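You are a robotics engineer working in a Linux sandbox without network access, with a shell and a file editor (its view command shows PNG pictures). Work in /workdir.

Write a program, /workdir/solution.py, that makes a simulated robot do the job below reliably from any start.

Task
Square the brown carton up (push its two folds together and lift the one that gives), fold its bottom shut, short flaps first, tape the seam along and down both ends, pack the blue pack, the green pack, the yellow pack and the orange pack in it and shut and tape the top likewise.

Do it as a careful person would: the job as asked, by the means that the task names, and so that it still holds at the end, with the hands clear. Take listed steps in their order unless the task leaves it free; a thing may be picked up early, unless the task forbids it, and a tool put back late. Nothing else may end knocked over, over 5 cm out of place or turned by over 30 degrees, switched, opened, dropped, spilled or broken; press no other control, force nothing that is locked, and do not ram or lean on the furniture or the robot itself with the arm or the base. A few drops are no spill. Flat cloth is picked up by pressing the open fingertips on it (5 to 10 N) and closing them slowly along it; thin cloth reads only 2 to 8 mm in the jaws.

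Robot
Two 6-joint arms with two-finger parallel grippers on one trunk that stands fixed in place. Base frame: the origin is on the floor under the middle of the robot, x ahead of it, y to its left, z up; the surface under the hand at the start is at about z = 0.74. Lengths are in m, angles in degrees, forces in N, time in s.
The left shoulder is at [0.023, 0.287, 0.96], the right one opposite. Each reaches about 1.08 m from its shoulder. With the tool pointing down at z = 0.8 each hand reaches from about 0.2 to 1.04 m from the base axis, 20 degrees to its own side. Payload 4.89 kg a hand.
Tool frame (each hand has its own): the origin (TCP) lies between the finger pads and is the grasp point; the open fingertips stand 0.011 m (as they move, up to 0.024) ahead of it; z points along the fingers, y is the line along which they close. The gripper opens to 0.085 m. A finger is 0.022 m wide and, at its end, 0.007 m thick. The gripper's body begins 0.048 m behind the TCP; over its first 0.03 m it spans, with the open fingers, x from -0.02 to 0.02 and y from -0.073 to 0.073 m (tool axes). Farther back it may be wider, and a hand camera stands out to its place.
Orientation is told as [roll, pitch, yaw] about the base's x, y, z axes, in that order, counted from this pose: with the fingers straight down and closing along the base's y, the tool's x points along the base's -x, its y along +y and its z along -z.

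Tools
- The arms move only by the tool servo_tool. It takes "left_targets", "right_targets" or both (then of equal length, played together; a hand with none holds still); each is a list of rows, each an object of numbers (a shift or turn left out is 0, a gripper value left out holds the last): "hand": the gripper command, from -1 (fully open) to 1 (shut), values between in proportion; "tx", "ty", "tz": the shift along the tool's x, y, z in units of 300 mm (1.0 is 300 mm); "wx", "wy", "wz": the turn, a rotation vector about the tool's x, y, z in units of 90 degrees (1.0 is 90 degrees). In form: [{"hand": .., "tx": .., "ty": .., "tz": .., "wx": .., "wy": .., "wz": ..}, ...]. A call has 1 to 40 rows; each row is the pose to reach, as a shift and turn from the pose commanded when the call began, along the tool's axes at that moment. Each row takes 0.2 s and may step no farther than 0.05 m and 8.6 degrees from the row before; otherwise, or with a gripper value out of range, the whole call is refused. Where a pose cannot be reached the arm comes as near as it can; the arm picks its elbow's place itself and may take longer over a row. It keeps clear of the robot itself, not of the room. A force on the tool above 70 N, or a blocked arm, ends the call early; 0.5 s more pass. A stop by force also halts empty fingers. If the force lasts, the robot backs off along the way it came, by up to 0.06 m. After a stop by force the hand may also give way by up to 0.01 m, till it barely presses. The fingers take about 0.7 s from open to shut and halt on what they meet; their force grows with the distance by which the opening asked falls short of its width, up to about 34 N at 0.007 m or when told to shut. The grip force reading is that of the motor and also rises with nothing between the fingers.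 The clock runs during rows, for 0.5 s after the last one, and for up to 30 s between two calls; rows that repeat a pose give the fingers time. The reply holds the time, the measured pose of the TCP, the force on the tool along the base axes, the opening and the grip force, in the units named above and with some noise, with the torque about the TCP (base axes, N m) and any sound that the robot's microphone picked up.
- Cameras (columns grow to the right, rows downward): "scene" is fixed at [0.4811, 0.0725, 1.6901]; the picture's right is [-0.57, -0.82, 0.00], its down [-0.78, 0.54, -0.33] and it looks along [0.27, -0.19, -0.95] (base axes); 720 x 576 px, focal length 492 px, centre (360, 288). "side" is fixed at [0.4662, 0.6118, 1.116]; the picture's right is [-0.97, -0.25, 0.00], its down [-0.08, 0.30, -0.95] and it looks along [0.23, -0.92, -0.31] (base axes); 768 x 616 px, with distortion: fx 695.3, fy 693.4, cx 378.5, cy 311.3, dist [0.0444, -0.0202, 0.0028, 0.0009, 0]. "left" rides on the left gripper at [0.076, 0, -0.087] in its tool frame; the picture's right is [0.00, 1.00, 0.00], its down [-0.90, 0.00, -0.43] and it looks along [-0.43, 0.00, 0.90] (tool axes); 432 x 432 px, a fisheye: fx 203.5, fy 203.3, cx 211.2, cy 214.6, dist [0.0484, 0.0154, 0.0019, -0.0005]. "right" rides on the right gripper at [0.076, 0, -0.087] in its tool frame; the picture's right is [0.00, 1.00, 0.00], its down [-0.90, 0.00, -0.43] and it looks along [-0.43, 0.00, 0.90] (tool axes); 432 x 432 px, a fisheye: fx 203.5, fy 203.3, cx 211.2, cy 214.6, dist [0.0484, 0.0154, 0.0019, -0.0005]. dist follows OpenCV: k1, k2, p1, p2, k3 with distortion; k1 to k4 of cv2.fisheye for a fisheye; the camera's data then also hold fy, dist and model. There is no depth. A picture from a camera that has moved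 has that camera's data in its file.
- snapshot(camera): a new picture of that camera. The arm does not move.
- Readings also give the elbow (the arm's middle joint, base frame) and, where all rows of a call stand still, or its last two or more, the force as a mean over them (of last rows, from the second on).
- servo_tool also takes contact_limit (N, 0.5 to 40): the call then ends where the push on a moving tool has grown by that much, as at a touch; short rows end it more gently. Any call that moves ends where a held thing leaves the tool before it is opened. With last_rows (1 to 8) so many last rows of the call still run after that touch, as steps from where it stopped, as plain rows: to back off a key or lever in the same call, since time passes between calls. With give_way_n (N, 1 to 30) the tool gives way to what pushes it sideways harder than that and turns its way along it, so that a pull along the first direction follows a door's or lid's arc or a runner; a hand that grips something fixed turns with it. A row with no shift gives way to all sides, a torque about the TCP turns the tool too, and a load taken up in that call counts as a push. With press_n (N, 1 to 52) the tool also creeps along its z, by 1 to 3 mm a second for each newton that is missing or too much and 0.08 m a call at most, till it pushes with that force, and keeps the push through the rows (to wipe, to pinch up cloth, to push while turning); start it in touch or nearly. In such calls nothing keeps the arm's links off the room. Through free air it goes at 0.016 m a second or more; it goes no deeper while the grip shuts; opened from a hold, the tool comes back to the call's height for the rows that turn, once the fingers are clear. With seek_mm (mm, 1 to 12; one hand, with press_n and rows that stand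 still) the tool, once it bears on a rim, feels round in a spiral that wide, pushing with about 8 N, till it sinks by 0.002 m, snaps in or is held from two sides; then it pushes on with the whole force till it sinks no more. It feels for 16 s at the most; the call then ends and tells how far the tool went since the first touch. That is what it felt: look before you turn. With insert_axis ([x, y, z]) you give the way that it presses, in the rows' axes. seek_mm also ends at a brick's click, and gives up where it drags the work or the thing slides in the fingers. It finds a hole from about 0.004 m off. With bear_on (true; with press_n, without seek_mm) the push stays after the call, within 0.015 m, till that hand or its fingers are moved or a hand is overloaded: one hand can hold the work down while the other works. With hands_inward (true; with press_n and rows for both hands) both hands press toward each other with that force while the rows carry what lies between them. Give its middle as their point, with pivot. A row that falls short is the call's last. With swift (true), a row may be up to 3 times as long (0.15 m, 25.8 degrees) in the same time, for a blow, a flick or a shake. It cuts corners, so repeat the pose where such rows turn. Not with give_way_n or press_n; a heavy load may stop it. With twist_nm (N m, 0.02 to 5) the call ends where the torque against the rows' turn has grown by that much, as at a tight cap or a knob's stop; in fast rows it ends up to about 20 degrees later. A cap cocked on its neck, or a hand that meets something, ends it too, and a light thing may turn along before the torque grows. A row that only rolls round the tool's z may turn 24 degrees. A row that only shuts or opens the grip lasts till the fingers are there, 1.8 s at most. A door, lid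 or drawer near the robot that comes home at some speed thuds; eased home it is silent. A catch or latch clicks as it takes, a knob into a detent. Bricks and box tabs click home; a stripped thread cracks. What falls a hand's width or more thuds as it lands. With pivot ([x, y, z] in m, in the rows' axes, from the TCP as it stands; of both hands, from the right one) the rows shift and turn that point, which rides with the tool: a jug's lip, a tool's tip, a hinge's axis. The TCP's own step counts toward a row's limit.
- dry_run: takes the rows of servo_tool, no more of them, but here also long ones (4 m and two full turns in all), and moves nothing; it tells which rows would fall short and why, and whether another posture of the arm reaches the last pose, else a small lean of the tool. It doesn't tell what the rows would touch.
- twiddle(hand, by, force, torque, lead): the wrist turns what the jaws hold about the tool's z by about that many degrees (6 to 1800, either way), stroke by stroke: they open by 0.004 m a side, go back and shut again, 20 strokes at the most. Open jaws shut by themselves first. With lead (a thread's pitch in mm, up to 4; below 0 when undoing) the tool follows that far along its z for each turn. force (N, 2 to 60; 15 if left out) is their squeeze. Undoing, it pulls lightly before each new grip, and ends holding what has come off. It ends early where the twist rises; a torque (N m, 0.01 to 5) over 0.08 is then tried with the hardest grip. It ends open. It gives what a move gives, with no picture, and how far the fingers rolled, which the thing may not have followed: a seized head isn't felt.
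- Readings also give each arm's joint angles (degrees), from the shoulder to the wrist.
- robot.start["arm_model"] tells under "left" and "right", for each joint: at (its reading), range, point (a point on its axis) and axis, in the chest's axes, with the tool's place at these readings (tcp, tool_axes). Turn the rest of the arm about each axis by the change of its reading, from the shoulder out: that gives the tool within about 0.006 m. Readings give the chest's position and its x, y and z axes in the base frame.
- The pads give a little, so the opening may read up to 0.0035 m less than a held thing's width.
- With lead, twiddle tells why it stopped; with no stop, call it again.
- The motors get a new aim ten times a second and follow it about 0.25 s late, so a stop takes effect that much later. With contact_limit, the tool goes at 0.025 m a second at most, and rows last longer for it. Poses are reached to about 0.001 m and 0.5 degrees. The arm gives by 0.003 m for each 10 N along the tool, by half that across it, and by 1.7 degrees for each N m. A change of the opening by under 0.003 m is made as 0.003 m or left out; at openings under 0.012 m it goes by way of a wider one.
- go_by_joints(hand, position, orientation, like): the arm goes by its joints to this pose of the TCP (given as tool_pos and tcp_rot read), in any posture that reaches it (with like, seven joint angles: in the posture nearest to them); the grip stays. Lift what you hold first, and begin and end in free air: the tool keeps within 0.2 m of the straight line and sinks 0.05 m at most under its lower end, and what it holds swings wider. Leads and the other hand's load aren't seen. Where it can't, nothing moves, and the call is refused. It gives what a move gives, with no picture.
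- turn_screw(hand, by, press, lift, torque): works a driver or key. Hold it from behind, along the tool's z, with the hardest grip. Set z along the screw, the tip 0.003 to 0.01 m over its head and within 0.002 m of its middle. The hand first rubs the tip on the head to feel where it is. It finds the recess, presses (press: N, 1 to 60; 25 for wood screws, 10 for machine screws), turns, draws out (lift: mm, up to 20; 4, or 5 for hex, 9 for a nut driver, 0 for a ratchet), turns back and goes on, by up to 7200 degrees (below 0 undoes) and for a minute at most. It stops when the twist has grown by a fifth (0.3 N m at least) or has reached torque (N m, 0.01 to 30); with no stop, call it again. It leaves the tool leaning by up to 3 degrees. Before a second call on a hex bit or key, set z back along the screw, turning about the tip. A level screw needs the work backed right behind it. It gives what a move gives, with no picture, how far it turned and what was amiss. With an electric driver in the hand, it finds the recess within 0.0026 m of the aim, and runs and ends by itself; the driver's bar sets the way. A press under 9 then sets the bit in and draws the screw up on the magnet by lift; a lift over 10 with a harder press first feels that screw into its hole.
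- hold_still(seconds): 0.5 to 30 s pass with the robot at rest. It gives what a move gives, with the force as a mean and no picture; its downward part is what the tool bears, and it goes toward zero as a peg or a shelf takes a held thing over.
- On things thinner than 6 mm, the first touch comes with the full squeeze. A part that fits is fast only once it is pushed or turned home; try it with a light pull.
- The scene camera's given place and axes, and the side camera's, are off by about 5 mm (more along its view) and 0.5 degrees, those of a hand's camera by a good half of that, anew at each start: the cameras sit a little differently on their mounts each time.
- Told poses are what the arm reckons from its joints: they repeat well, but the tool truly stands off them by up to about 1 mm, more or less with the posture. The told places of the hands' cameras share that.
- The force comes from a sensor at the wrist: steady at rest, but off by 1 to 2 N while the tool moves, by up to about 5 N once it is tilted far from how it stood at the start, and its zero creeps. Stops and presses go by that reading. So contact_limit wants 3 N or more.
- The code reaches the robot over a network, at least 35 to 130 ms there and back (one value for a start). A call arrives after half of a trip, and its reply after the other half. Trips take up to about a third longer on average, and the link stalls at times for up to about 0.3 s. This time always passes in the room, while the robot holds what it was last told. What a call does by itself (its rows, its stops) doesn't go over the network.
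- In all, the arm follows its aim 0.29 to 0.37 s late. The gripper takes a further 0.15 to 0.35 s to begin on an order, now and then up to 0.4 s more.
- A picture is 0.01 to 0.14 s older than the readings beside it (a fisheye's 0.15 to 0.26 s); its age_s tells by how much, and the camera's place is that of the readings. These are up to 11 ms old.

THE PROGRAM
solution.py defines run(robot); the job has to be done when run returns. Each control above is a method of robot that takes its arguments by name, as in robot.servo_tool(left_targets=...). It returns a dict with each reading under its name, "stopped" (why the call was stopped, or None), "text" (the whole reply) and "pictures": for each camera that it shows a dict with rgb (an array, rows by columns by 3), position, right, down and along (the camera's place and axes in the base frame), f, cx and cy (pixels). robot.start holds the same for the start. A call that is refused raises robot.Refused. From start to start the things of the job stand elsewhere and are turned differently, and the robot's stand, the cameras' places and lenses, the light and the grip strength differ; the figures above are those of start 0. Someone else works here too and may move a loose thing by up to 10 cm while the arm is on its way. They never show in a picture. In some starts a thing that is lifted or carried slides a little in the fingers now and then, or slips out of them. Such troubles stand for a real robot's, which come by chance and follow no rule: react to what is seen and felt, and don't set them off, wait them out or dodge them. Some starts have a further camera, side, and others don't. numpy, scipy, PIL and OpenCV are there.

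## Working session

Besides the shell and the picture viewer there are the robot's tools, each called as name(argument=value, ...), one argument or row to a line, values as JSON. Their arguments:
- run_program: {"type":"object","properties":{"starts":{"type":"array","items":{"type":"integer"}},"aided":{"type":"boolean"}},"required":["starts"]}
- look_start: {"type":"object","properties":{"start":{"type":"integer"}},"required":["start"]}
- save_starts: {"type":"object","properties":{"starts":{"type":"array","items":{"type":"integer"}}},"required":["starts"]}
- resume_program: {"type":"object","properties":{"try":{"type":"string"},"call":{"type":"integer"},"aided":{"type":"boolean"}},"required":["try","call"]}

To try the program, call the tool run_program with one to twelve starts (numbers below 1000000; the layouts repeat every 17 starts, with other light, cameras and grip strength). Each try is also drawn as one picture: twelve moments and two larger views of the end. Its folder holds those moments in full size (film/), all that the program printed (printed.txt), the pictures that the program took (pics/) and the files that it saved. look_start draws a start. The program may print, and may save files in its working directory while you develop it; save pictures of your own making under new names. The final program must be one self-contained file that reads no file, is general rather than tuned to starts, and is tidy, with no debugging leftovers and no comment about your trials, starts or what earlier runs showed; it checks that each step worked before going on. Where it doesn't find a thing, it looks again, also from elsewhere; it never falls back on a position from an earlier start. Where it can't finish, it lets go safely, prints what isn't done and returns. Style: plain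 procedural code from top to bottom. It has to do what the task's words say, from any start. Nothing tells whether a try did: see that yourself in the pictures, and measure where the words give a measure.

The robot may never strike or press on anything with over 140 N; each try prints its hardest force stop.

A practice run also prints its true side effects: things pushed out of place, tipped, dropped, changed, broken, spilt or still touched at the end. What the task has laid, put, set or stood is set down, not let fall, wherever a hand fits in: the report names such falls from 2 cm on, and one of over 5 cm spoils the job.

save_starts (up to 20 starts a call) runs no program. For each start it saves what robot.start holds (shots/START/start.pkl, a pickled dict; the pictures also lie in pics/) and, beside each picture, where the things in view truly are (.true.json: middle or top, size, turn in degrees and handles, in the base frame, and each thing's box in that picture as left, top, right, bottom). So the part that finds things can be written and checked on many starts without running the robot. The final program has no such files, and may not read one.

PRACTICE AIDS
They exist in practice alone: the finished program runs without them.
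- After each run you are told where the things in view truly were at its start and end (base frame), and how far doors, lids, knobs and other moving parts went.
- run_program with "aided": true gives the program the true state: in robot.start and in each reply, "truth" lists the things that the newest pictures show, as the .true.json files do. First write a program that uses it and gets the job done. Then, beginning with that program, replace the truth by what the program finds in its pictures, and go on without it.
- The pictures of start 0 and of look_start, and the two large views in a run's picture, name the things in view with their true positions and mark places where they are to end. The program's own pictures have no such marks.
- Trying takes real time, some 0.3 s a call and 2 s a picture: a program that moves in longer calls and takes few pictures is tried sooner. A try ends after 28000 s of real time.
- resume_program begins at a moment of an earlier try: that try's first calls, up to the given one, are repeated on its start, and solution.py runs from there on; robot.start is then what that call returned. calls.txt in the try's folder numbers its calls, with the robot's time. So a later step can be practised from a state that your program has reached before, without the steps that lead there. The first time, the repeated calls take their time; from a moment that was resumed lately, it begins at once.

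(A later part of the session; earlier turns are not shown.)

```bash
cd /workdir; cat src/5_tape.py
```

```text
# ---------------------------------------------------------------- taping

def close_on_handle(grasp, width):
    """Brings the fingers to the gun's handle and shuts them; opens them again if it is not between them."""
    grip(right=0.065)
    come_down(1.0, right=shifted(grasp, UP * 0.06))
    if move(step=0.005, touch=8, right=grasp):
        return False
    grip(right=SHUT)
    if grips("right", width):
        return True
    grip(right=0.065)
    return False


def lay_gun_flat(tipped):
    """Takes a gun that stands on its edge by the handle, and tilts it till it settles on its side plate."""
    side = max((1, -1), key=lambda side: roll_shown(tipped, side))
    along, handle = tipped[:3, 0], place(tipped, [-0.12, 0.031 - ROLL_RADIUS, 0])
    grasp = pose(handle, tool_axes(blend(-UP, along, 15), -along))
    tilted = pose(handle + UP * 0.012, turn(along, -45 * side) @ grasp[:3, :3])
    if not close_on_handle(grasp, HANDLE_SIZE[2]):
        return
    move(step=0.004, swing=3, right=[shifted(grasp, UP * 0.012), tilted])
    grip(right=0.06)
    move(step=0.008, right=shifted(tilted, -tilted[:3, 2] * 0.08))


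def lift_gun(grasp):
    """Lifts the gun and tells whether it sits well in the fingers. Notes where it belongs."""
    if not close_on_handle(grasp, HANDLE_SIZE[1]):
        return False
    handle = see_handle()
    if abs(handle[:3]).max() > 10:
        grip(right=0.065)
        return False
    if world["gun home"] is None:
        world["gun home"] = world["gun"] @ pose([handle[0] / 1000, 0, 0], np.eye(3))
    world["held"] = {"name": "tape gun", "hand": "right", "width": HANDLE_SIZE[1], "handle": handle}
    move(step=0.01, right=shifted(grasp, UP * 0.03))
    rise(0.97, "right")
    return see_gun_hold()[1]


def put_gun_back():
    """Lowers the held gun onto the place that it was taken from."""
    home = world["gun"] = world["gun home"]
    travel(right=raised("right", home @ gun_hold(), 1.0))
    rest = home @ see_gun_hold()[0]
    move(step=0.025, right=shifted(rest, UP * 0.025))
    move(step=0.004, touch=3, right=shifted(rest, -UP * 0.008))
    world["held"] = None
    grip(right=0.06)
    rise(1.0, "right")


def take_gun():
    """Picks the gun up, again and again till it sits well in the fingers."""
    for _ in range(6):
        gun = see_gun()
        try:
            if gun[2, 2] < 0.5:
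                lay_gun_flat(gun)
            elif lift_gun(gun @ gun_hold()):
                return
            elif world["held"]:
                put_gun_back()
        except Slip as slip:
            print(f"Picking the tape gun up: {slip}.")
        rise(1.0, "right")
    raise Trouble("the tape gun cannot be picked up")


def return_gun():
    """Sees to it that the gun lies where it was taken from."""
    if world["gun home"] is None:
        return
    for _ in range(3):
        if world["held"]:
            put_gun_back()
        distance, angle = gap_between(see_gun(), world["gun home"])
        if distance < 0.02 and angle < 10:
            world["gun home"] = None
            return
        take_gun()
    raise Trouble("the tape gun does not stay in its place")


def gun_at(box, along, height, lean):
    """The gun with its roller at this place over the seam, its handle leaning the way it travels."""
    x, z = blend(-UP, box[:3, 0], lean), -box[:3, 1]
    return tool_with(ROLLER, place(box, [along, 0, height]), np.column_stack([x, np.cross(z, x), z]))


def roll(box, *stations, step=0.005):
    """Moves the roller through stations (along, height, lean), allowing for how the gun now sits in the fingers."""
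    hold, _ = see_gun_hold()
    link["heard"] = ""
    move(step=step, swing=3, right=[gun_at(box, *station) @ hold for station in stations])


def stroke(box, *stations):
    """Rolls on, and listens that tape comes off the roll in one piece."""
    roll(box, *stations)
    if "rip" not in link["heard"] or "snap" in link["heard"]:
        raise Trouble("the tape does not follow the roller")


def hold_beside(box):
    """Takes the left hand off the seam, to hold the carton down beside it."""
    along, across = box[:3, 0], box[:3, 1]

    def beside(lean):
        axes = tool_axes(along * lean - across * 0.6 - UP, -along)
        return [touching(place(box, [-0.05, 0.058, HALF_HEIGHT + above]), UP, axes, SHUT)
                for above in (0.04, 0.014, 0.002)]

    path = beside(least_lean("left", beside, (0.5, 0.7, 0.9, 1.1)))
    move(step=0.008, left=shifted(link["aim"]["left"], UP * 0.04 - along * 0.02))
    grip(left=SHUT)
    move(left=path[:2])
    tare("left")
    move(step=0.004, left=path[2])
    bear("left", 14)


def lay_strip(box):
    """Rolls the tape up the far end wall, along the seam and down the near end wall, and cuts it."""
    along = box[:3, 0]
    travel(right=gun_at(box, 0.16, 0.1, 0) @ gun_hold())
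    roll(box, (0.14, 0.006, 0), step=0.02)
    roll(box, (0.135, 0.006, 0))
    tare("right")
    roll(box, (0.114, 0.006, 0))
    box = shifted(box, -along * (bear("right", 6, along, give=0.0015) - 0.006))

    height = 0.057
    stroke(box, (0.108, 0.024, 0), (0.110, 0.04, 10), (0.112, 0.052, 20), (0.112, 0.058, 20), (0.108, 0.0605, 20),
           (0.102, 0.060, 20), (0.09, 0.058, 20), (0.078, height, 20))
    for station, lean in ((0.047, 22), (0.016, 25), (-0.015, 30), (-0.046, 37), (-0.077, 44), (-0.108, 50)):
        if station == -0.015:
            hold_beside(box)
        height -= bear("right", 7, give=0.0007, deepest=0.006)
        stroke(box, (station, height, lean))

    # Pressed onto the edge, the leaning gun would jam; so it goes round the edge clear of it.
    roll(box, (-0.116, 0.063, 55), (-0.128, 0.06, 58), (-0.129, 0.045, 58))
    tare("right")
    roll(box, (-0.121, 0.044, 58))
    wall = -0.121 + bear("right", 6, -along, give=0.0007)
    stroke(box, (wall, 0.012, 58))
    for lean in (50, 45, 41, 37, 33):
        roll(box, (wall, 0.012, lean))
        if "snap" in link["heard"]:
            break
    roll(box, (-0.13, 0.014, lean), (-0.15, 0.016, lean))
    move(step=0.02, right=shifted(link["aim"]["right"], UP * 0.1))
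```

```bash
cd /workdir; cat src/6_packs.py src/7_run.py
```

```text
# ---------------------------------------------------------------- packing

def pack_hold(size, side, lean):
    """The pose of the tool in a pack's frame: across its width, the camera to one end and the wrist leaning there."""
    camera_side = side * toward(0)
    return pose([0, 0, 0.028 - size[2] / 2], tool_axes(blend(-UP, -camera_side, lean), camera_side))


def arm_clearance(hand, name, grasp):
    """The smallest gap between an arm at this pose and the carton, the other packs and the bench; -1 out of reach."""
    balls = np.column_stack([place(grasp, HAND_BALLS[:, :3]), HAND_BALLS[:, 3]])
    blocks = [(frame, np.array(size) / 2) for other, (frame, size) in world["packs"].items() if other != name]
    blocks += [(world["carton"], OPEN_CARTON), (level_pose(0, 0, 0), np.array([9, 9, 0]))]
    angles = posture(hand, grasp)
    if angles is None:
        return -1.0
    return min(clearance(block, half, np.vstack([balls, arm_balls(hand, angles)])) for block, half in blocks)


def place_in_carton(size, side):
    """The frame of a pack on the lower of two piles, turned so that the hand's camera is toward the middle."""
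    end = min((-1, 1), key=lambda end: round(pile_at(place(world["carton"], [end * 0.048, 0, 0])), 3))
    point = place(world["carton"], [end * 0.048, 0, 0])
    return level_pose(*point[:2], heading_of(world["carton"]) + 90 + 90 * end * side, pile_at(point) + size[2] / 2)


def workable(hand, name, grasp):
    """Whether the hand can get to this pose on the bench, and away from it, past the carton."""
    hover = shifted(grasp, UP * 0.09)
    if arm_clearance(hand, name, grasp) < 0.004 or arm_clearance(hand, name, hover) < 0.004:
        return False
    way = [[*point, 0.05] for point in np.linspace(hover[:3, 3], raised(hand, hover, 0.99)[:3, 3], 5)]
    return clearance(world["carton"], OPEN_CARTON, way) > 0


def direct_way(name, frame, size):
    """The hand and the side of a hold with which the pack goes straight into the carton, if any does."""
    ways = []
    for hand, side in [(hand, side) for hand in HANDS for side in (1, -1)]:
        hold = pack_hold(size, side, 12)
        grasp, inside = frame @ hold, place_in_carton(size, side) @ hold
        if workable(hand, name, grasp) and reaches(hand, inside, shifted(inside, UP * 0.2)):
            ways.append((min(arm_clearance(hand, name, grasp), 0.02), posture(hand, grasp)[2], hand, side))
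    return (*max(ways)[2:], 12, None) if ways else None


def free_for_pack(name, point, room):
    """Whether a pack at this point is well on the bench, this far from the other things."""
    return (point[0] > world["edge"] + 0.05 and point[1] < world["left"]
            and clearance(pose(point, np.eye(3)), np.zeros(3), pack_balls(but=name) + gun_balls()) > room
            and clearance(world["carton"], OPEN_CARTON, [*point, 0]) > room)


def relay_way(name, frame, size):
    """A hand, a hold and a free place on the bench from which the pack can go on into the carton."""
    spots = grid(world["edge"] + np.arange(0.06, 0.22, 0.05), np.arange(-0.45, 0.25, 0.03), [frame[2, 3]])
    spots = sorted((spot for spot in spots.reshape(-1, 3) if free_for_pack(name, spot, 0.075)),
                   key=lambda spot: np.linalg.norm(spot - frame[:3, 3]) + 2 * np.linalg.norm(spot - shoulder("right")))
    for hand, side, lean in [(hand, side, lean) for lean in (12, -10, 25, -25, 38, -38)
                             for hand in HANDS for side in (1, -1)]:
        hold = pack_hold(size, side, lean)
        if not workable(hand, name, frame @ hold):
            continue
        for spot in [spot for spot in spots if hand == "right" or spot[1] > world["carton"][1, 3]]:
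            for goal in [pose(spot, turn(UP, heading_of(frame) + swing)) for swing in (0, 30, -30, 60, -60, 90, -90)]:
                if workable(hand, name, goal @ hold) and direct_way(name, goal, size):
                    return hand, side, lean, goal
    return None


def slide_way(name, frame, size):
    """A hand, its pose with a fingertip on the pack, and a slide that brings the pack to a better place."""
    centre = frame[:3, 3]

    def merit(slide):
        """Rates a slide: clear of the other things, ending away from the carton and within the left arm's reach."""
        way = [[*(centre + slide * share), size[0] / 2] for share in (0.4, 0.7, 1.0)]
        others = min(clearance(shifted(frame, slide * share), np.array(size) / 2, pack_balls(but=name))
                     for share in (0.5, 1.0))
        return (2 * min(clearance(world["carton"], OPEN_CARTON, way), 0.0) + 2 * min(others, 0.0)
                + min(clearance(world["carton"], OPEN_CARTON, way[-1]), 0.06)
                - 0.5 * max(0.9, np.linalg.norm(centre + slide - shoulder("left")))
                - (not free_for_pack(name, centre + slide, 0.03)))

    slide = max((toward(heading) * length for heading in range(0, 360, 15) for length in (0.05, 0.08, 0.11)), key=merit)
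    top = centre + UP * size[2] / 2
    touches = [(hand, touching(top, UP, tool_axes(toward(heading) * lean - UP, -toward(heading)), SHUT))
               for lean in (0.3, 0.6, 0.9, 1.4) for hand in HANDS for heading in range(-120, 121, 30)]

    def room(touch):
        hand, on = touch
        path = shifted(on, UP * 0.02 - on[:3, 2] * 0.15), on, shifted(on, slide)
        return min(0.015, *[arm_clearance(hand, name, stop) for stop in path])

    return *max(touches, key=room), slide


def slide_pack(name, frame, size):
    """Slides a pack that neither hand can take, under a fingertip."""
    hand, on, slide = slide_way(name, frame, size)
    back = UP * 0.02 - on[:3, 2] * 0.15
    grip(**{hand: SHUT})
    come_down(0.99, **{hand: shifted(on, back)})
    move(step=0.015, **{hand: shifted(on, UP * 0.015)})
    tare(hand)
    move(step=0.004, **{hand: on})
    bear(hand, 5)
    move(step=0.008, **{hand: shifted(link["aim"][hand], slide)})
    move(step=0.02, **{hand: [shifted(on, slide + UP * 0.02), shifted(on, slide + back)]})
    world["packs"][name] = shifted(frame, slide), size
    rise(0.99, hand)
    park(hand)


def take_pack(name):
    """Picks a pack up. Returns the side of the hold and, if it cannot go straight in, a place to relay it to."""
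    frame, size = world["packs"][name]
    for _ in range(5):
        way = direct_way(name, frame, size) or relay_way(name, frame, size)
        if way is None:
            slide_pack(name, frame, size)
            see_carton("upright", reach=0.05, swing=15)
            park("right")
            frame, size = see_pack(name)
            continue
        hand, side, lean, relay = way
        hold = pack_hold(size, side, lean)
        grip(**{hand: size[1] + 0.02})
        come_down(1.0, **{hand: shifted(frame @ hold, UP * 0.09)})
        seen = note_packs(snapshot(hand), name)
        if seen is not None and world["packs"][name][1] == size:
            seen = min((seen, seen @ pose([0, 0, 0], turn(UP, 180))), key=lambda one: gap_between(frame, one)[1])
            shift, angle = gap_between(frame, seen)
            if shift < 0.02 and angle < 12:
                frame = seen
                break
        rise(1.0, hand)
        park(hand)
        frame, size = see_pack(name)
    else:
        raise Trouble(f"the {name} pack cannot be reached")
    move(step=0.02, **{hand: shifted(frame @ hold, UP * 0.04)})
    if move(step=0.005, touch=6, **{hand: frame @ hold}):
        raise Trouble(f"the fingers have come down on the {name} pack")
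    grip(**{hand: SHUT})
    if not grips(hand, size[1]):
        raise Trouble(f"the {name} pack is not between the fingers")
    world["packs"][name] = frame, size
    world["held"] = {"name": f"{name} pack", "hand": hand, "width": size[1], "pack": name, "hold": hold, "from": frame}
    move(step=0.015, **{hand: shifted(frame @ hold, UP * 0.08)})
    rise(0.99, hand)
    return side, relay


def set_down(goal, clear):
    """Lowers the held pack, upright over the last stretch (clear), onto what lies under the goal, and lets go."""
    name, hand, hold = (world["held"][key] for key in ("pack", "hand", "hold"))
    size = world["packs"][name][1]
    travel(**{hand: raised(hand, goal @ hold, 0.99)})
    world["packs"][name] = goal, size
    move(step=0.02, **{hand: [shifted(goal @ hold, UP * above) for above in (clear, 0.03)]})
    move(step=0.004, touch=3, **{hand: shifted(goal @ hold, -UP * 0.015)})
    world["held"] = None
    grip(**{hand: size[1] + 0.012})
    move(step=0.02, **{hand: shifted(goal @ hold, UP * clear)})
    rise(0.99, hand)
    park(hand)


def pack_one(name):
    """Moves a pack till it is seen in the carton."""
    park(*HANDS)
    for _ in range(4):
        if in_carton(see_pack(name)[0][:3, 3]):
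            world["packed"][name] = world["packs"].pop(name)
            return
        side, relay = take_pack(name)
        if relay is None:
            set_down(place_in_carton(world["packs"][name][1], side), 0.19)
        else:
            set_down(relay, 0.09)
    raise Trouble(f"the {name} pack is not in the carton")


# ---------------------------------------------------------------- the job

def withdraw(hand):
    """Backs a hand away from whatever it touches, and up."""
    here = link["aim"][hand] = tool_pose(hand)
    if here[2, 3] < 1.05:
        move(step=0.015, **{hand: shifted(here, UP * 0.01 - here[:3, 2] * 0.025)})
        move(step=0.02, **{hand: raised(hand, link["aim"][hand], 1.05)})


def let_go():
    """Puts back what a hand still holds, and parks both hands."""
    withdraw("left")
    if world["held"] and "handle" in world["held"]:
        park("left")
        move(step=0.01, right=shifted(tool_pose("right"), UP * 0.12))
        put_gun_back()
    withdraw("right")
    if world["held"]:
        set_down(world["held"]["from"], 0.09)
    park(*HANDS)


def attempt(title, step, *arguments):
    """Does a step, again after letting go if it has not worked; tells whether it is done."""
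    for tries in range(6):
        try:
            if tries:
                let_go()
            step(*arguments)
            return True
        except Trouble as trouble:
            print(f"Trying to {title}: {trouble}.")
    return False


def shut_and_tape(before, after):
    """Folds the upper flaps and tapes them; before and after are the carton's states."""
    fold_flaps(see_carton(after) if world["short flaps in"] else set_for_work(before))
    box = see_carton(after)
    take_gun()
    lay_strip(box)
    rise(box[2, 3] + 0.16, "left")
    park("left")
    attempt("put the tape gun back", return_gun)
    check_tape(see_carton(after))
    world["short flaps in"] = False


def run(robot):
    link.update(robot=robot, reply=robot.start)
    steps = [("draw the hands back", let_go),
             ("find the things on the bench", survey),
             ("square the carton up", square_up),
             ("stand it bottom up", roll_over, "tube", "standing"),
             ("shut and tape its bottom", shut_and_tape, "standing", "bottom up"),
             ("lay it on its side", roll_over, "bottom up", "on its side"),
             ("stand it upright", roll_over, "on its side", "upright"),
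             ("set it ready for packing", set_for_work, "upright"),
             *[(f"pack the {name} pack", pack_one, name) for name in PACKS],
             ("shut and tape its top", shut_and_tape, "upright", "closed"),
             ("put the tape gun back", return_gun)]
    while steps and attempt(*steps[0]):
        steps.pop(0)
    undone = [title for title, *_ in steps]
    if not attempt("take the hands clear", let_go):
        undone.append("take the hands clear")
    print(f"Not done: {'; '.join(undone)}." if undone else "The carton is packed, shut and taped.")
```

```bash
cd /workdir; cat src/3_see.py; cat dev/x2.py dev/res2.py dev/k3.py
```

```text
# ---------------------------------------------------------------- finding the carton

def find_edge(picture):
    """The x of the bench's front edge, where the wood begins; or None."""
    xs = np.arange(0.35, 0.85, 0.002)
    warmth = sample(picture, picture["warmth"], grid(xs, np.arange(-0.8, 0.1, 0.01), [BENCH]))
    rises = ((warmth[6:] > -0.28) & (warmth[:-6] <= -0.28)).mean(axis=(1, 2))
    return xs[3:-3][rises > 0.8 * rises.max()].max() - 0.004 if rises.max() > 0.2 else None


def carton_block(state):
    """The block that the carton fills in this state; of an open carton, only the rim."""
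    length, width, tall = HALF_LENGTH, HALF_WIDTH + BOARD / 2, HALF_HEIGHT + FLAP
    if state in ("standing", "upright"):
        return np.diag([length - 0.001, width, 0.0001]), CENTRE_HEIGHT[state] + tall
    half = {"flat": (FLAT_LENGTH / 2 - 0.001, tall, FLAT_THICKNESS / 2), "tube": (length, tall, width),
            "bottom up": (length, width, tall - FLAP / 2), "on its side": (length, tall - FLAP / 2, width),
            "closed": (length, width, HALF_HEIGHT + BOARD)}[state]
    spans = np.diag(half)
    spans[0, 2] = TUBE_SLANT * (state == "tube")
    return spans, half[2]


def find_carton(picture, state, guess, reach, swing):
    """The score and the frame of the carton: its board is a little warmer than the wood, and its inside is dark."""
    block, middle = carton_block(state), pose([0, -FLAP / 2 * (state == "on its side"), 0], np.eye(3))
    if state in ("standing", "upright"):
        layer = -picture["light"] / 0.4
    else:
        layer = np.clip((picture["warmth"] + 0.09) / 0.07, 0, 1)
    score, rough = fit_block(picture, [layer], block, guess @ middle, reach, swing, [0.014, 0.012, 0.012, 0.012])
    frame = fit_block(picture, [3 * picture["warmth"], picture["light"]], block, rough, 0.006, 1.5,
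                      [0.003] * 3, sharpness)[1]
    frame[2, 3] = BENCH + CENTRE_HEIGHT[state]
    return score, frame @ np.linalg.inv(middle)


def slots_shown(picture, flat):
    """How much shows of the two dark slots between the flat carton's upper flaps."""
    vs = np.linspace(HALF_HEIGHT + 0.01, HALF_HEIGHT + FLAP - 0.01, 10)
    points = grid(SLOT + np.linspace(-0.016, 0.016, 33), np.r_[-vs, vs], [FLAT_THICKNESS])
    light = sample(picture, picture["light"], place(flat, points))
    return np.mean(np.median(light, axis=0) - light[6:-6].min(axis=0) > 0.2)


def tape_shown(picture, box, start, end):
    """How much of the line between two points of the carton is taped."""
    points = np.linspace(start, end, 20)[:, None] + np.outer([-0.05, 0.05, -0.01, 0.01], [0, 1, 0])
    warmth = sample(picture, picture["warmth"], place(box, points))
    return np.mean(warmth[:, 2:].min(axis=1) - warmth[:, :2].max(axis=1) > 0.2)


def see_carton(*states, reach=0.11, swing=30):
    """The carton's frame. Notes in which of the states it is; the first is the one expected."""
    def find(picture):
        fits = []
        for state in states:
            score, frame = find_carton(picture, state, world["carton"], reach, swing)
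            if score < 0.35 or (state == "flat" and not world["folds lifted"] and slots_shown(picture, frame) < 0.6):
                continue
            if state == "bottom up":
                score += 0.5 * tape_shown(picture, frame, *SEAM) - 0.25
            fits.append((score + 0.05 * (state == states[0]), state, frame))
        if not fits:
            return None
        _, world["state"], world["carton"] = max(fits, key=lambda fit: fit[0])
        return world["carton"]

    middle = np.array([*world["carton"][:2, 3], BENCH + max(CENTRE_HEIGHT[state] for state in states)])
    return search("carton", "right", middle, 0.38, find)


def check_tape(box):
    """Looks from each end for the tape down that end and along the seam."""
    for hand, end in (("right", SEAM[1]), ("left", SEAM[0])):
        picture = look_at(hand, place(box, [2.4 * end[0], 0, 0]), 0.3, aside=50)
        corner = np.array([np.sign(end[0]) * (HALF_LENGTH + BOARD / 2), 0, HALF_HEIGHT])
        lines = (end * [0, 0, 1], end), (corner - UP * 0.008, corner - UP * 0.03)
        park(hand)
        if min(tape_shown(picture, box, *line) for line in lines) < 0.7:
            raise Trouble("the tape is not along the seam and down both ends")


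# ---------------------------------------------------------------- finding the tape gun

def find_gun(picture):
    """The gun's frame from its red hub, ringed by tape, and its red handle; or None."""
    hulls = patches(coloured(picture, "red"), 60)
    arm = HANDLE_END + [HANDLE_SIZE[0] / 2, 0, 0] - HUB
    for hull in hulls:
        hub, area = centre_and_area(picture, hull, 2 * GUN_HEIGHT)
        ring = hub + np.array([toward(angle) for angle in range(0, 360, 10)]) * (HUB_RADIUS + ROLL_RADIUS) / 2
        taped = np.mean(sample(picture, coloured(picture, "tape", "orange"), ring) > 0.5)
        if not 0.7 < area / (np.pi * HUB_RADIUS ** 2) < 1.25 or taped < 0.6:
            continue
        for other in hulls:
            handle, area = centre_and_area(picture, other, GUN_HEIGHT + 0.005)
            offset = (handle - hub)[:2]
            if abs(np.linalg.norm(offset) - np.linalg.norm(arm)) < 0.015 and 0.8 < area / HANDLE_SIZE[:2].prod() < 2.2:
                heading = np.degrees(np.arctan2(offset[1], offset[0]) - np.arctan2(arm[1], arm[0]))
                return level_pose(*hub[:2], heading, GUN_HEIGHT) @ pose(-HUB, np.eye(3))
    return None


def find_tipped_gun(picture):
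    """A frame at the hub of a gun that stands on its edge, from its handle and the tape in line with that; or None."""
    for hull in patches(coloured(picture, "red"), 60):
        outline = at_height(picture, hull, GUN_HEIGHT)[:, :2].astype(np.float32)
        middle, sides, angle = cv2.minAreaRect(outline)
        if not (0.1 < max(sides) < 0.17 and 0.02 < min(sides) < 0.06):
            continue
        for heading in angle + 90 * (sides[1] > sides[0]) + np.array([0, 180]):
            hub = level_pose(*middle, heading, ROLL_RADIUS) @ pose([0.12, 0, 0], turn([1, 0, 0], 90))
            top = place(hub, grid(np.linspace(-0.02, 0.02, 5), [0.04], np.linspace(-0.015, 0.015, 5)))
            if np.mean(sample(picture, coloured(picture, "tape", "orange"), top) > 0.5) > 0.5:
                return hub
    return None


def see_gun():
    def find(picture):
        frame = find_gun(picture)
        return find_tipped_gun(picture) if frame is None and world["gun home"] is not None else frame

    world["gun"] = search("tape gun", "right", world["gun"][:3, 3], 0.3, find)
    return world["gun"]


def roll_shown(tipped, side):
    """How much of the roll and the hub of a gun on its edge shows from one side; the side plate hides them."""
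    picture = look_at("right", place(tipped, [-0.15, 0, side * 0.18]), 0.3)
    face = place(tipped, grid(np.linspace(-0.03, 0.03, 13), np.linspace(-0.035, 0.02, 12), [side * GUN_HEIGHT]))
    return np.mean(sample(picture, picture["warmth"], face) > 0.2)


def gun_hold():
    """The pose of the tool in the gun's frame, as the handle is taken."""
    return tool_with([0, 0, 0.004], GUN_GRIP, tool_axes(blend(-UP, toward(0), GUN_LEAN), toward(180)))


def see_handle():
    """How the end of the held handle, close before the camera, is off its place: x, y, z (mm) and tilt."""
    picture, mount = snapshot("right"), gun_hold()[:3, :3]
    along = blend(mount[:, 2], -mount[:, 0], CAMERA_TILT)
    picture.update(right=mount[:, 1], down=np.cross(along, mount[:, 1]), along=along)
    hulls = patches(coloured(picture, "red"), 3000)
    if not hulls:
        raise Trouble("the tape gun's handle is not in the hand")
    outline = cv2.polylines(np.zeros(picture["light"].shape, np.uint8), [max(hulls, key=cv2.contourArea)], True, 1)
    pixels = np.argwhere(outline[2:-2, 2:-2])[::5, ::-1] + 2
    sights = place(gun_hold(), HAND_CAMERA) + rays(picture, pixels)[:, None] * np.arange(0.01, 0.09, 0.0005)[:, None]

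    def misses(off):
        handle = pose(HANDLE_END + off[:3] / 1000, turn([0, 1, 0], off[3]))
        from_middle = place(np.linalg.inv(handle), sights) - HANDLE_SIZE * [0.5, 0, 0]
        beyond = abs(from_middle) - HANDLE_SIZE / 2 + HANDLE_ROUNDING
        gaps = np.linalg.norm(np.maximum(beyond, 0), axis=2) + np.minimum(beyond.max(axis=2), 0) - HANDLE_ROUNDING
        return gaps.min(axis=1) * 1000

    return optimize.least_squares(misses, np.zeros(4), loss="soft_l1", f_scale=0.2).x


def see_gun_hold():
    """The pose of the tool in the held gun's frame, and whether the gun has only swung between the pads."""
    along, _, across, tilt = see_handle() - world["held"]["handle"] * [0, 1, 1, 1]
    swing = np.degrees(np.arctan2(across, 1000 * (GUN_GRIP[0] - HANDLE_END[0]) - along))
    firm = -4 < swing < 5.5 and abs(tilt - swing) < 7
    end, axes = HANDLE_END + np.array([along, 0, across]) / 1000, turn([0, 1, 0], swing if firm else tilt)
    return np.linalg.inv(tool_with(HANDLE_END, end, axes)) @ gun_hold(), firm


# ---------------------------------------------------------------- finding the packs

def in_work_area(point):
    """Whether a point is on the free front part of the bench, which is narrower behind the tape gun."""
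    return 0 < point[0] - world["edge"] < (0.48 if point[1] > world["gun"][1, 3] + 0.2 else 0.3)


def in_carton(point):
    return clearance(world["carton"], np.array([HALF_LENGTH, HALF_WIDTH, 1]), [*point, 0]) == 0


def pile_at(point):
    """The height over the bench at which a pack comes to rest here."""
    if world["state"] != "upright" or not in_carton(point):
        return 0.0
    return max([2 * BOARD] + [frame[2, 3] + size[2] / 2 - BENCH for frame, size in world["packed"].values()
                              if clearance(frame, np.array([size[0] / 2, size[1] / 2, 1]), [*point, 0.025]) < 0])


def filled(picture, hull):
    return cv2.fillConvexPoly(np.zeros(picture["light"].shape, np.float32), hull, 1)


def labels(picture, name):
    """The outlines of the white patches that have more of this pack's colour round them than of any other's."""
    grey = cv2.morphologyEx(coloured(picture, "grey").astype(np.uint8), cv2.MORPH_OPEN, np.ones((3, 3), np.uint8))
    count, parts, stats, _ = cv2.connectedComponentsWithStats(grey, connectivity=4)
    colours = {other: coloured(picture, other) for other in PACKS}
    for part in [part for part in range(1, count) if stats[part, cv2.CC_STAT_AREA] > 60]:
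        white = picture["white"] * (parts == part)
        hull = cv2.convexHull(np.argwhere(white > white.max() - 0.25)[:, ::-1])
        inside = filled(picture, hull)
        ring = cv2.dilate(inside, np.ones((9, 9), np.uint8)) > inside
        counts = {other: colour[ring].sum() for other, colour in colours.items()}
        if counts[name] == max(counts.values()) > 0.06 * ring.sum() and grey[inside > 0].mean() > 0.85:
            yield hull


def find_pack(picture, name):
    """The score, the frame and the size of a pack as it lies: by its label if that is up, else by its colour."""
    length, width, height = PACKS[name]
    colour = coloured(picture, name)
    shapes = [(hull, PACKS[name], [LABEL * length, LABEL * width, 0.0001]) for hull in labels(picture, name)]
    for hull in patches(colour, 60):
        if colour[filled(picture, hull) > 0].mean() > 0.8:
            shapes += [(hull, size, size) for size in (PACKS[name], (length, height, width), (width, height, length))]
    fits = [(0.0, None, None)]
    for hull, size, shown in shapes:
        floor = pile_at(centre_and_area(picture, hull, size[2])[0])
        block = np.diag(shown) / 2, floor + size[2] - shown[2] / 2
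        centre, area = centre_and_area(picture, hull, block[1])
        from_above = unit(picture["position"] - centre)[2] > 0.6
        if from_above and in_work_area(centre) and 0.6 < area / (shown[0] * shown[1]) < 3.5:
            score, frame = fit_block(picture, [filled(picture, hull)], block, level_pose(*centre[:2], 0), 0.01, 90,
                                     [0.005] + [0.004] * 4)
            frame[2, 3] = BENCH + floor + size[2] / 2
            fits.append((score, frame, size))
    return max(fits, key=lambda fit: fit[0])


def note_packs(picture, wanted):
    """Notes the packs that the picture shows well and that are not packed yet. Returns the wanted one's frame."""
    found = None
    for name in [name for name in PACKS if name not in world["packed"]]:
        score, frame, size = find_pack(picture, name)
        if score > (0.7 if name == wanted else 0.8):
            world["packs"][name] = frame, size
            found = frame if name == wanted else found
    return found


def see_pack(name):
    """The frame and the size of a pack, on the bench or in the carton."""
    point = world["packs"][name][0][:3, 3] if name in world["packs"] else np.array([world["edge"] + 0.17, 0.06, BENCH])
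    hand = "right" if point[1] < -0.15 or in_carton(point) else "left"
    search(f"{name} pack", hand, point, 0.36, lambda picture: note_packs(picture, name))
    park(hand)
    return world["packs"][name]


def survey():
    """Finds the bench's edge, the flat carton, the tape gun and the packs."""
    for y in (-0.33, -0.45, -0.2):
        edge = find_edge(look_at("right", np.array([0.74, y, BENCH]), 0.42))
        if edge is not None:
            break
    else:
        raise Trouble("the bench's edge is not to be seen")
    world.update(edge=edge, carton=level_pose(edge + 0.17, -0.27, -90))
    flat = see_carton("flat", reach=0.2, swing=60)
    world["gun"] = level_pose(edge + 0.2, flat[1, 3] - 0.3, 0, GUN_HEIGHT)
    see_gun()
    park("right")
    for name in PACKS:
        if name not in world["packs"]:
            see_pack(name)
    world["left"] = max(frame[1, 3] for frame, _ in world["packs"].values()) + 0.02


def experiment():
    frame = level_pose(0.846, -0.141, -4, 0.017); size = PACKS["blue"]; world["packs"]["blue"] = frame, size
    world["carton"] = level_pose(0.8125, -0.305, -46.5, 0.0515)
    park("left")
    hand, on, slide = slide_way("blue", frame, size)
    back = UP * 0.02 - on[:3, 2] * 0.15
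    grip(**{hand: SHUT})
    come_down(0.99, **{hand: shifted(on, back)})
    for force in (5, 10, 16):
        move(step=0.015, **{hand: shifted(on, UP * 0.015)})
        tare(hand)
        move(step=0.004, **{hand: on})
        bear(hand, force)
        for k in range(4):
            move(step=0.008, **{hand: shifted(link["aim"][hand], unit(slide) * 0.005)})
        snapshot(hand); print(force, DEV["truth"].get("blue pack", {}).get("centre"))
        move(step=0.015, **{hand: shifted(link["aim"][hand], UP * 0.015)})
"""res2.py RUN n : appends a shim that restores the world logged at snapshot n and calls experiment()"""
import sys,glob,pickle,base64
d=sorted(glob.glob('/workdir/runs/%s*'%sys.argv[1]))[0]; marks,am=pickle.load(open(d+'/marks.pkl','rb')); n=int(sys.argv[2])
w=[e for e in pickle.load(open(d+'/log.pkl','rb')) if e['n']<=n][-1]['world']; bd=list(marks.values())[-1][2]
blob=base64.b64encode(pickle.dumps((w,am,bd))).decode()
open('/workdir/solution.py','a').write('''
import base64
def run(robot):
    w, am, link["board"] = pickle.loads(base64.b64decode(%r)); world.update(w); DEV["n"] = %d
    robot.start.update({"arm_model": am, "chest position": [0, 0, .96], "chest axes": np.eye(3)})
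    link.update(robot=robot); servo(left_targets=[{"tx": 0.}], right_targets=[{"tx": 0.}])
    for h in HANDS: link["aim"][h] = tool_pose(h)
    experiment()
'''%(blob,n))
"""offline packing plan over layouts, with random displacement of packs"""
exec(open('/workdir/dev/k2.py').read())
import json,collections
EDGE=[.544,.638,.56,.61,.64,.592,.602,.70,.556,.51,.70,.55,.55,.552,.58,.596,.608]
def truth(s): return pickle.load(open('/workdir/dev/layouts.pkl','rb'))[s]
def setup(s):
    class R: start=pickle.load(open('/workdir/shots/%d/start.pkl'%s,'rb'))
    link['robot']=R; T=truth(s); g=T.get('red tape gun',{'centre':[EDGE[s]+.2,-.58],'yaw':0})
    world.update(edge=EDGE[s],gun=level_pose(*g['centre'][:2],g['yaw'],GUN_HEIGHT),packed={},state='upright',
                 packs={n:(level_pose(*T[n+' pack']['centre'][:2],T[n+' pack']['yaw'],PACKS[n][2]/2),PACKS[n]) for n in PACKS if n+' pack' in T})
    world['left']=max(p[0][1,3] for p in world['packs'].values())+.02
    world['carton']=standing_place('upright',-45); return T
if __name__=='__main__':
  rng=np.random.default_rng(int(sys.argv[2]) if len(sys.argv)>2 else 0); C=collections.Counter()
  for rep in range(int(sys.argv[1])):
   for s in range(17):
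    setup(s); o=[]
    if rep:
        n=rng.choice(list(world['packs'])); f,size=world['packs'][n]; ymax=max(p[0][1,3] for p in world['packs'].values())
        for _ in range(50):
            g=shifted(f,toward(rng.uniform(0,360))*rng.uniform(.05,.1))@pose([0,0,0],turn(UP,rng.uniform(-25,25)))
            if clearance(g,np.array(size)/2,pack_balls(but=n))>0 and .04<g[0,3]-world['edge']<.42 and g[1,3]<ymax+.04 and clearance(world['carton'],OPEN_CARTON,[*g[:3,3],.04])>0: world['packs'][n]=g,size; break
    for n in list(world['packs']):
        f,size=world['packs'][n]; t=time.time(); w=direct_way(n,f,size); tag=''
        if w is None:
            w=relay_way(n,f,size)
            if w is None:
                tag='NONE(%.2f,%.2f,h%.0f)'%(f[0,3]-world['edge'],f[1,3],heading_of(f)); C['none']+=1
                for k in range(3):
                    h,on,sl=slide_way(n,f,size); tag+=' slide %s %s room %.3f'%(h[0],sl[:2].round(2),min(arm_clearance(h,n,on),arm_clearance(h,n,shifted(on,sl)))); f=shifted(f,sl)
                    w=direct_way(n,f,size) or relay_way(n,f,size)
                    if w: break
                else: tag+=' FAIL'; C['fail']+=1
            else: tag='%s%d>(%.2f,%.2f)'%(w[0][0],w[2],w[3][0,3]-world['edge'],w[3][1,3]-world['carton'][1,3]); C['relay']+=1; w=direct_way(n,w[3],size)
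        else: C['direct']+=1
        o.append(n[0]+':'+tag+(w[0][0].upper() if w else '')+('[%.0fs]'%(time.time()-t) if time.time()-t>2 else ''))
        world['packed'][n]=(place_in_carton(size,1),size); del world['packs'][n]
    if not rep or 'NONE' in ' '.join(o) or '[' in ' '.join(o): print(s,world['carton'][:2,3],' '.join(o))
  print(C)
```

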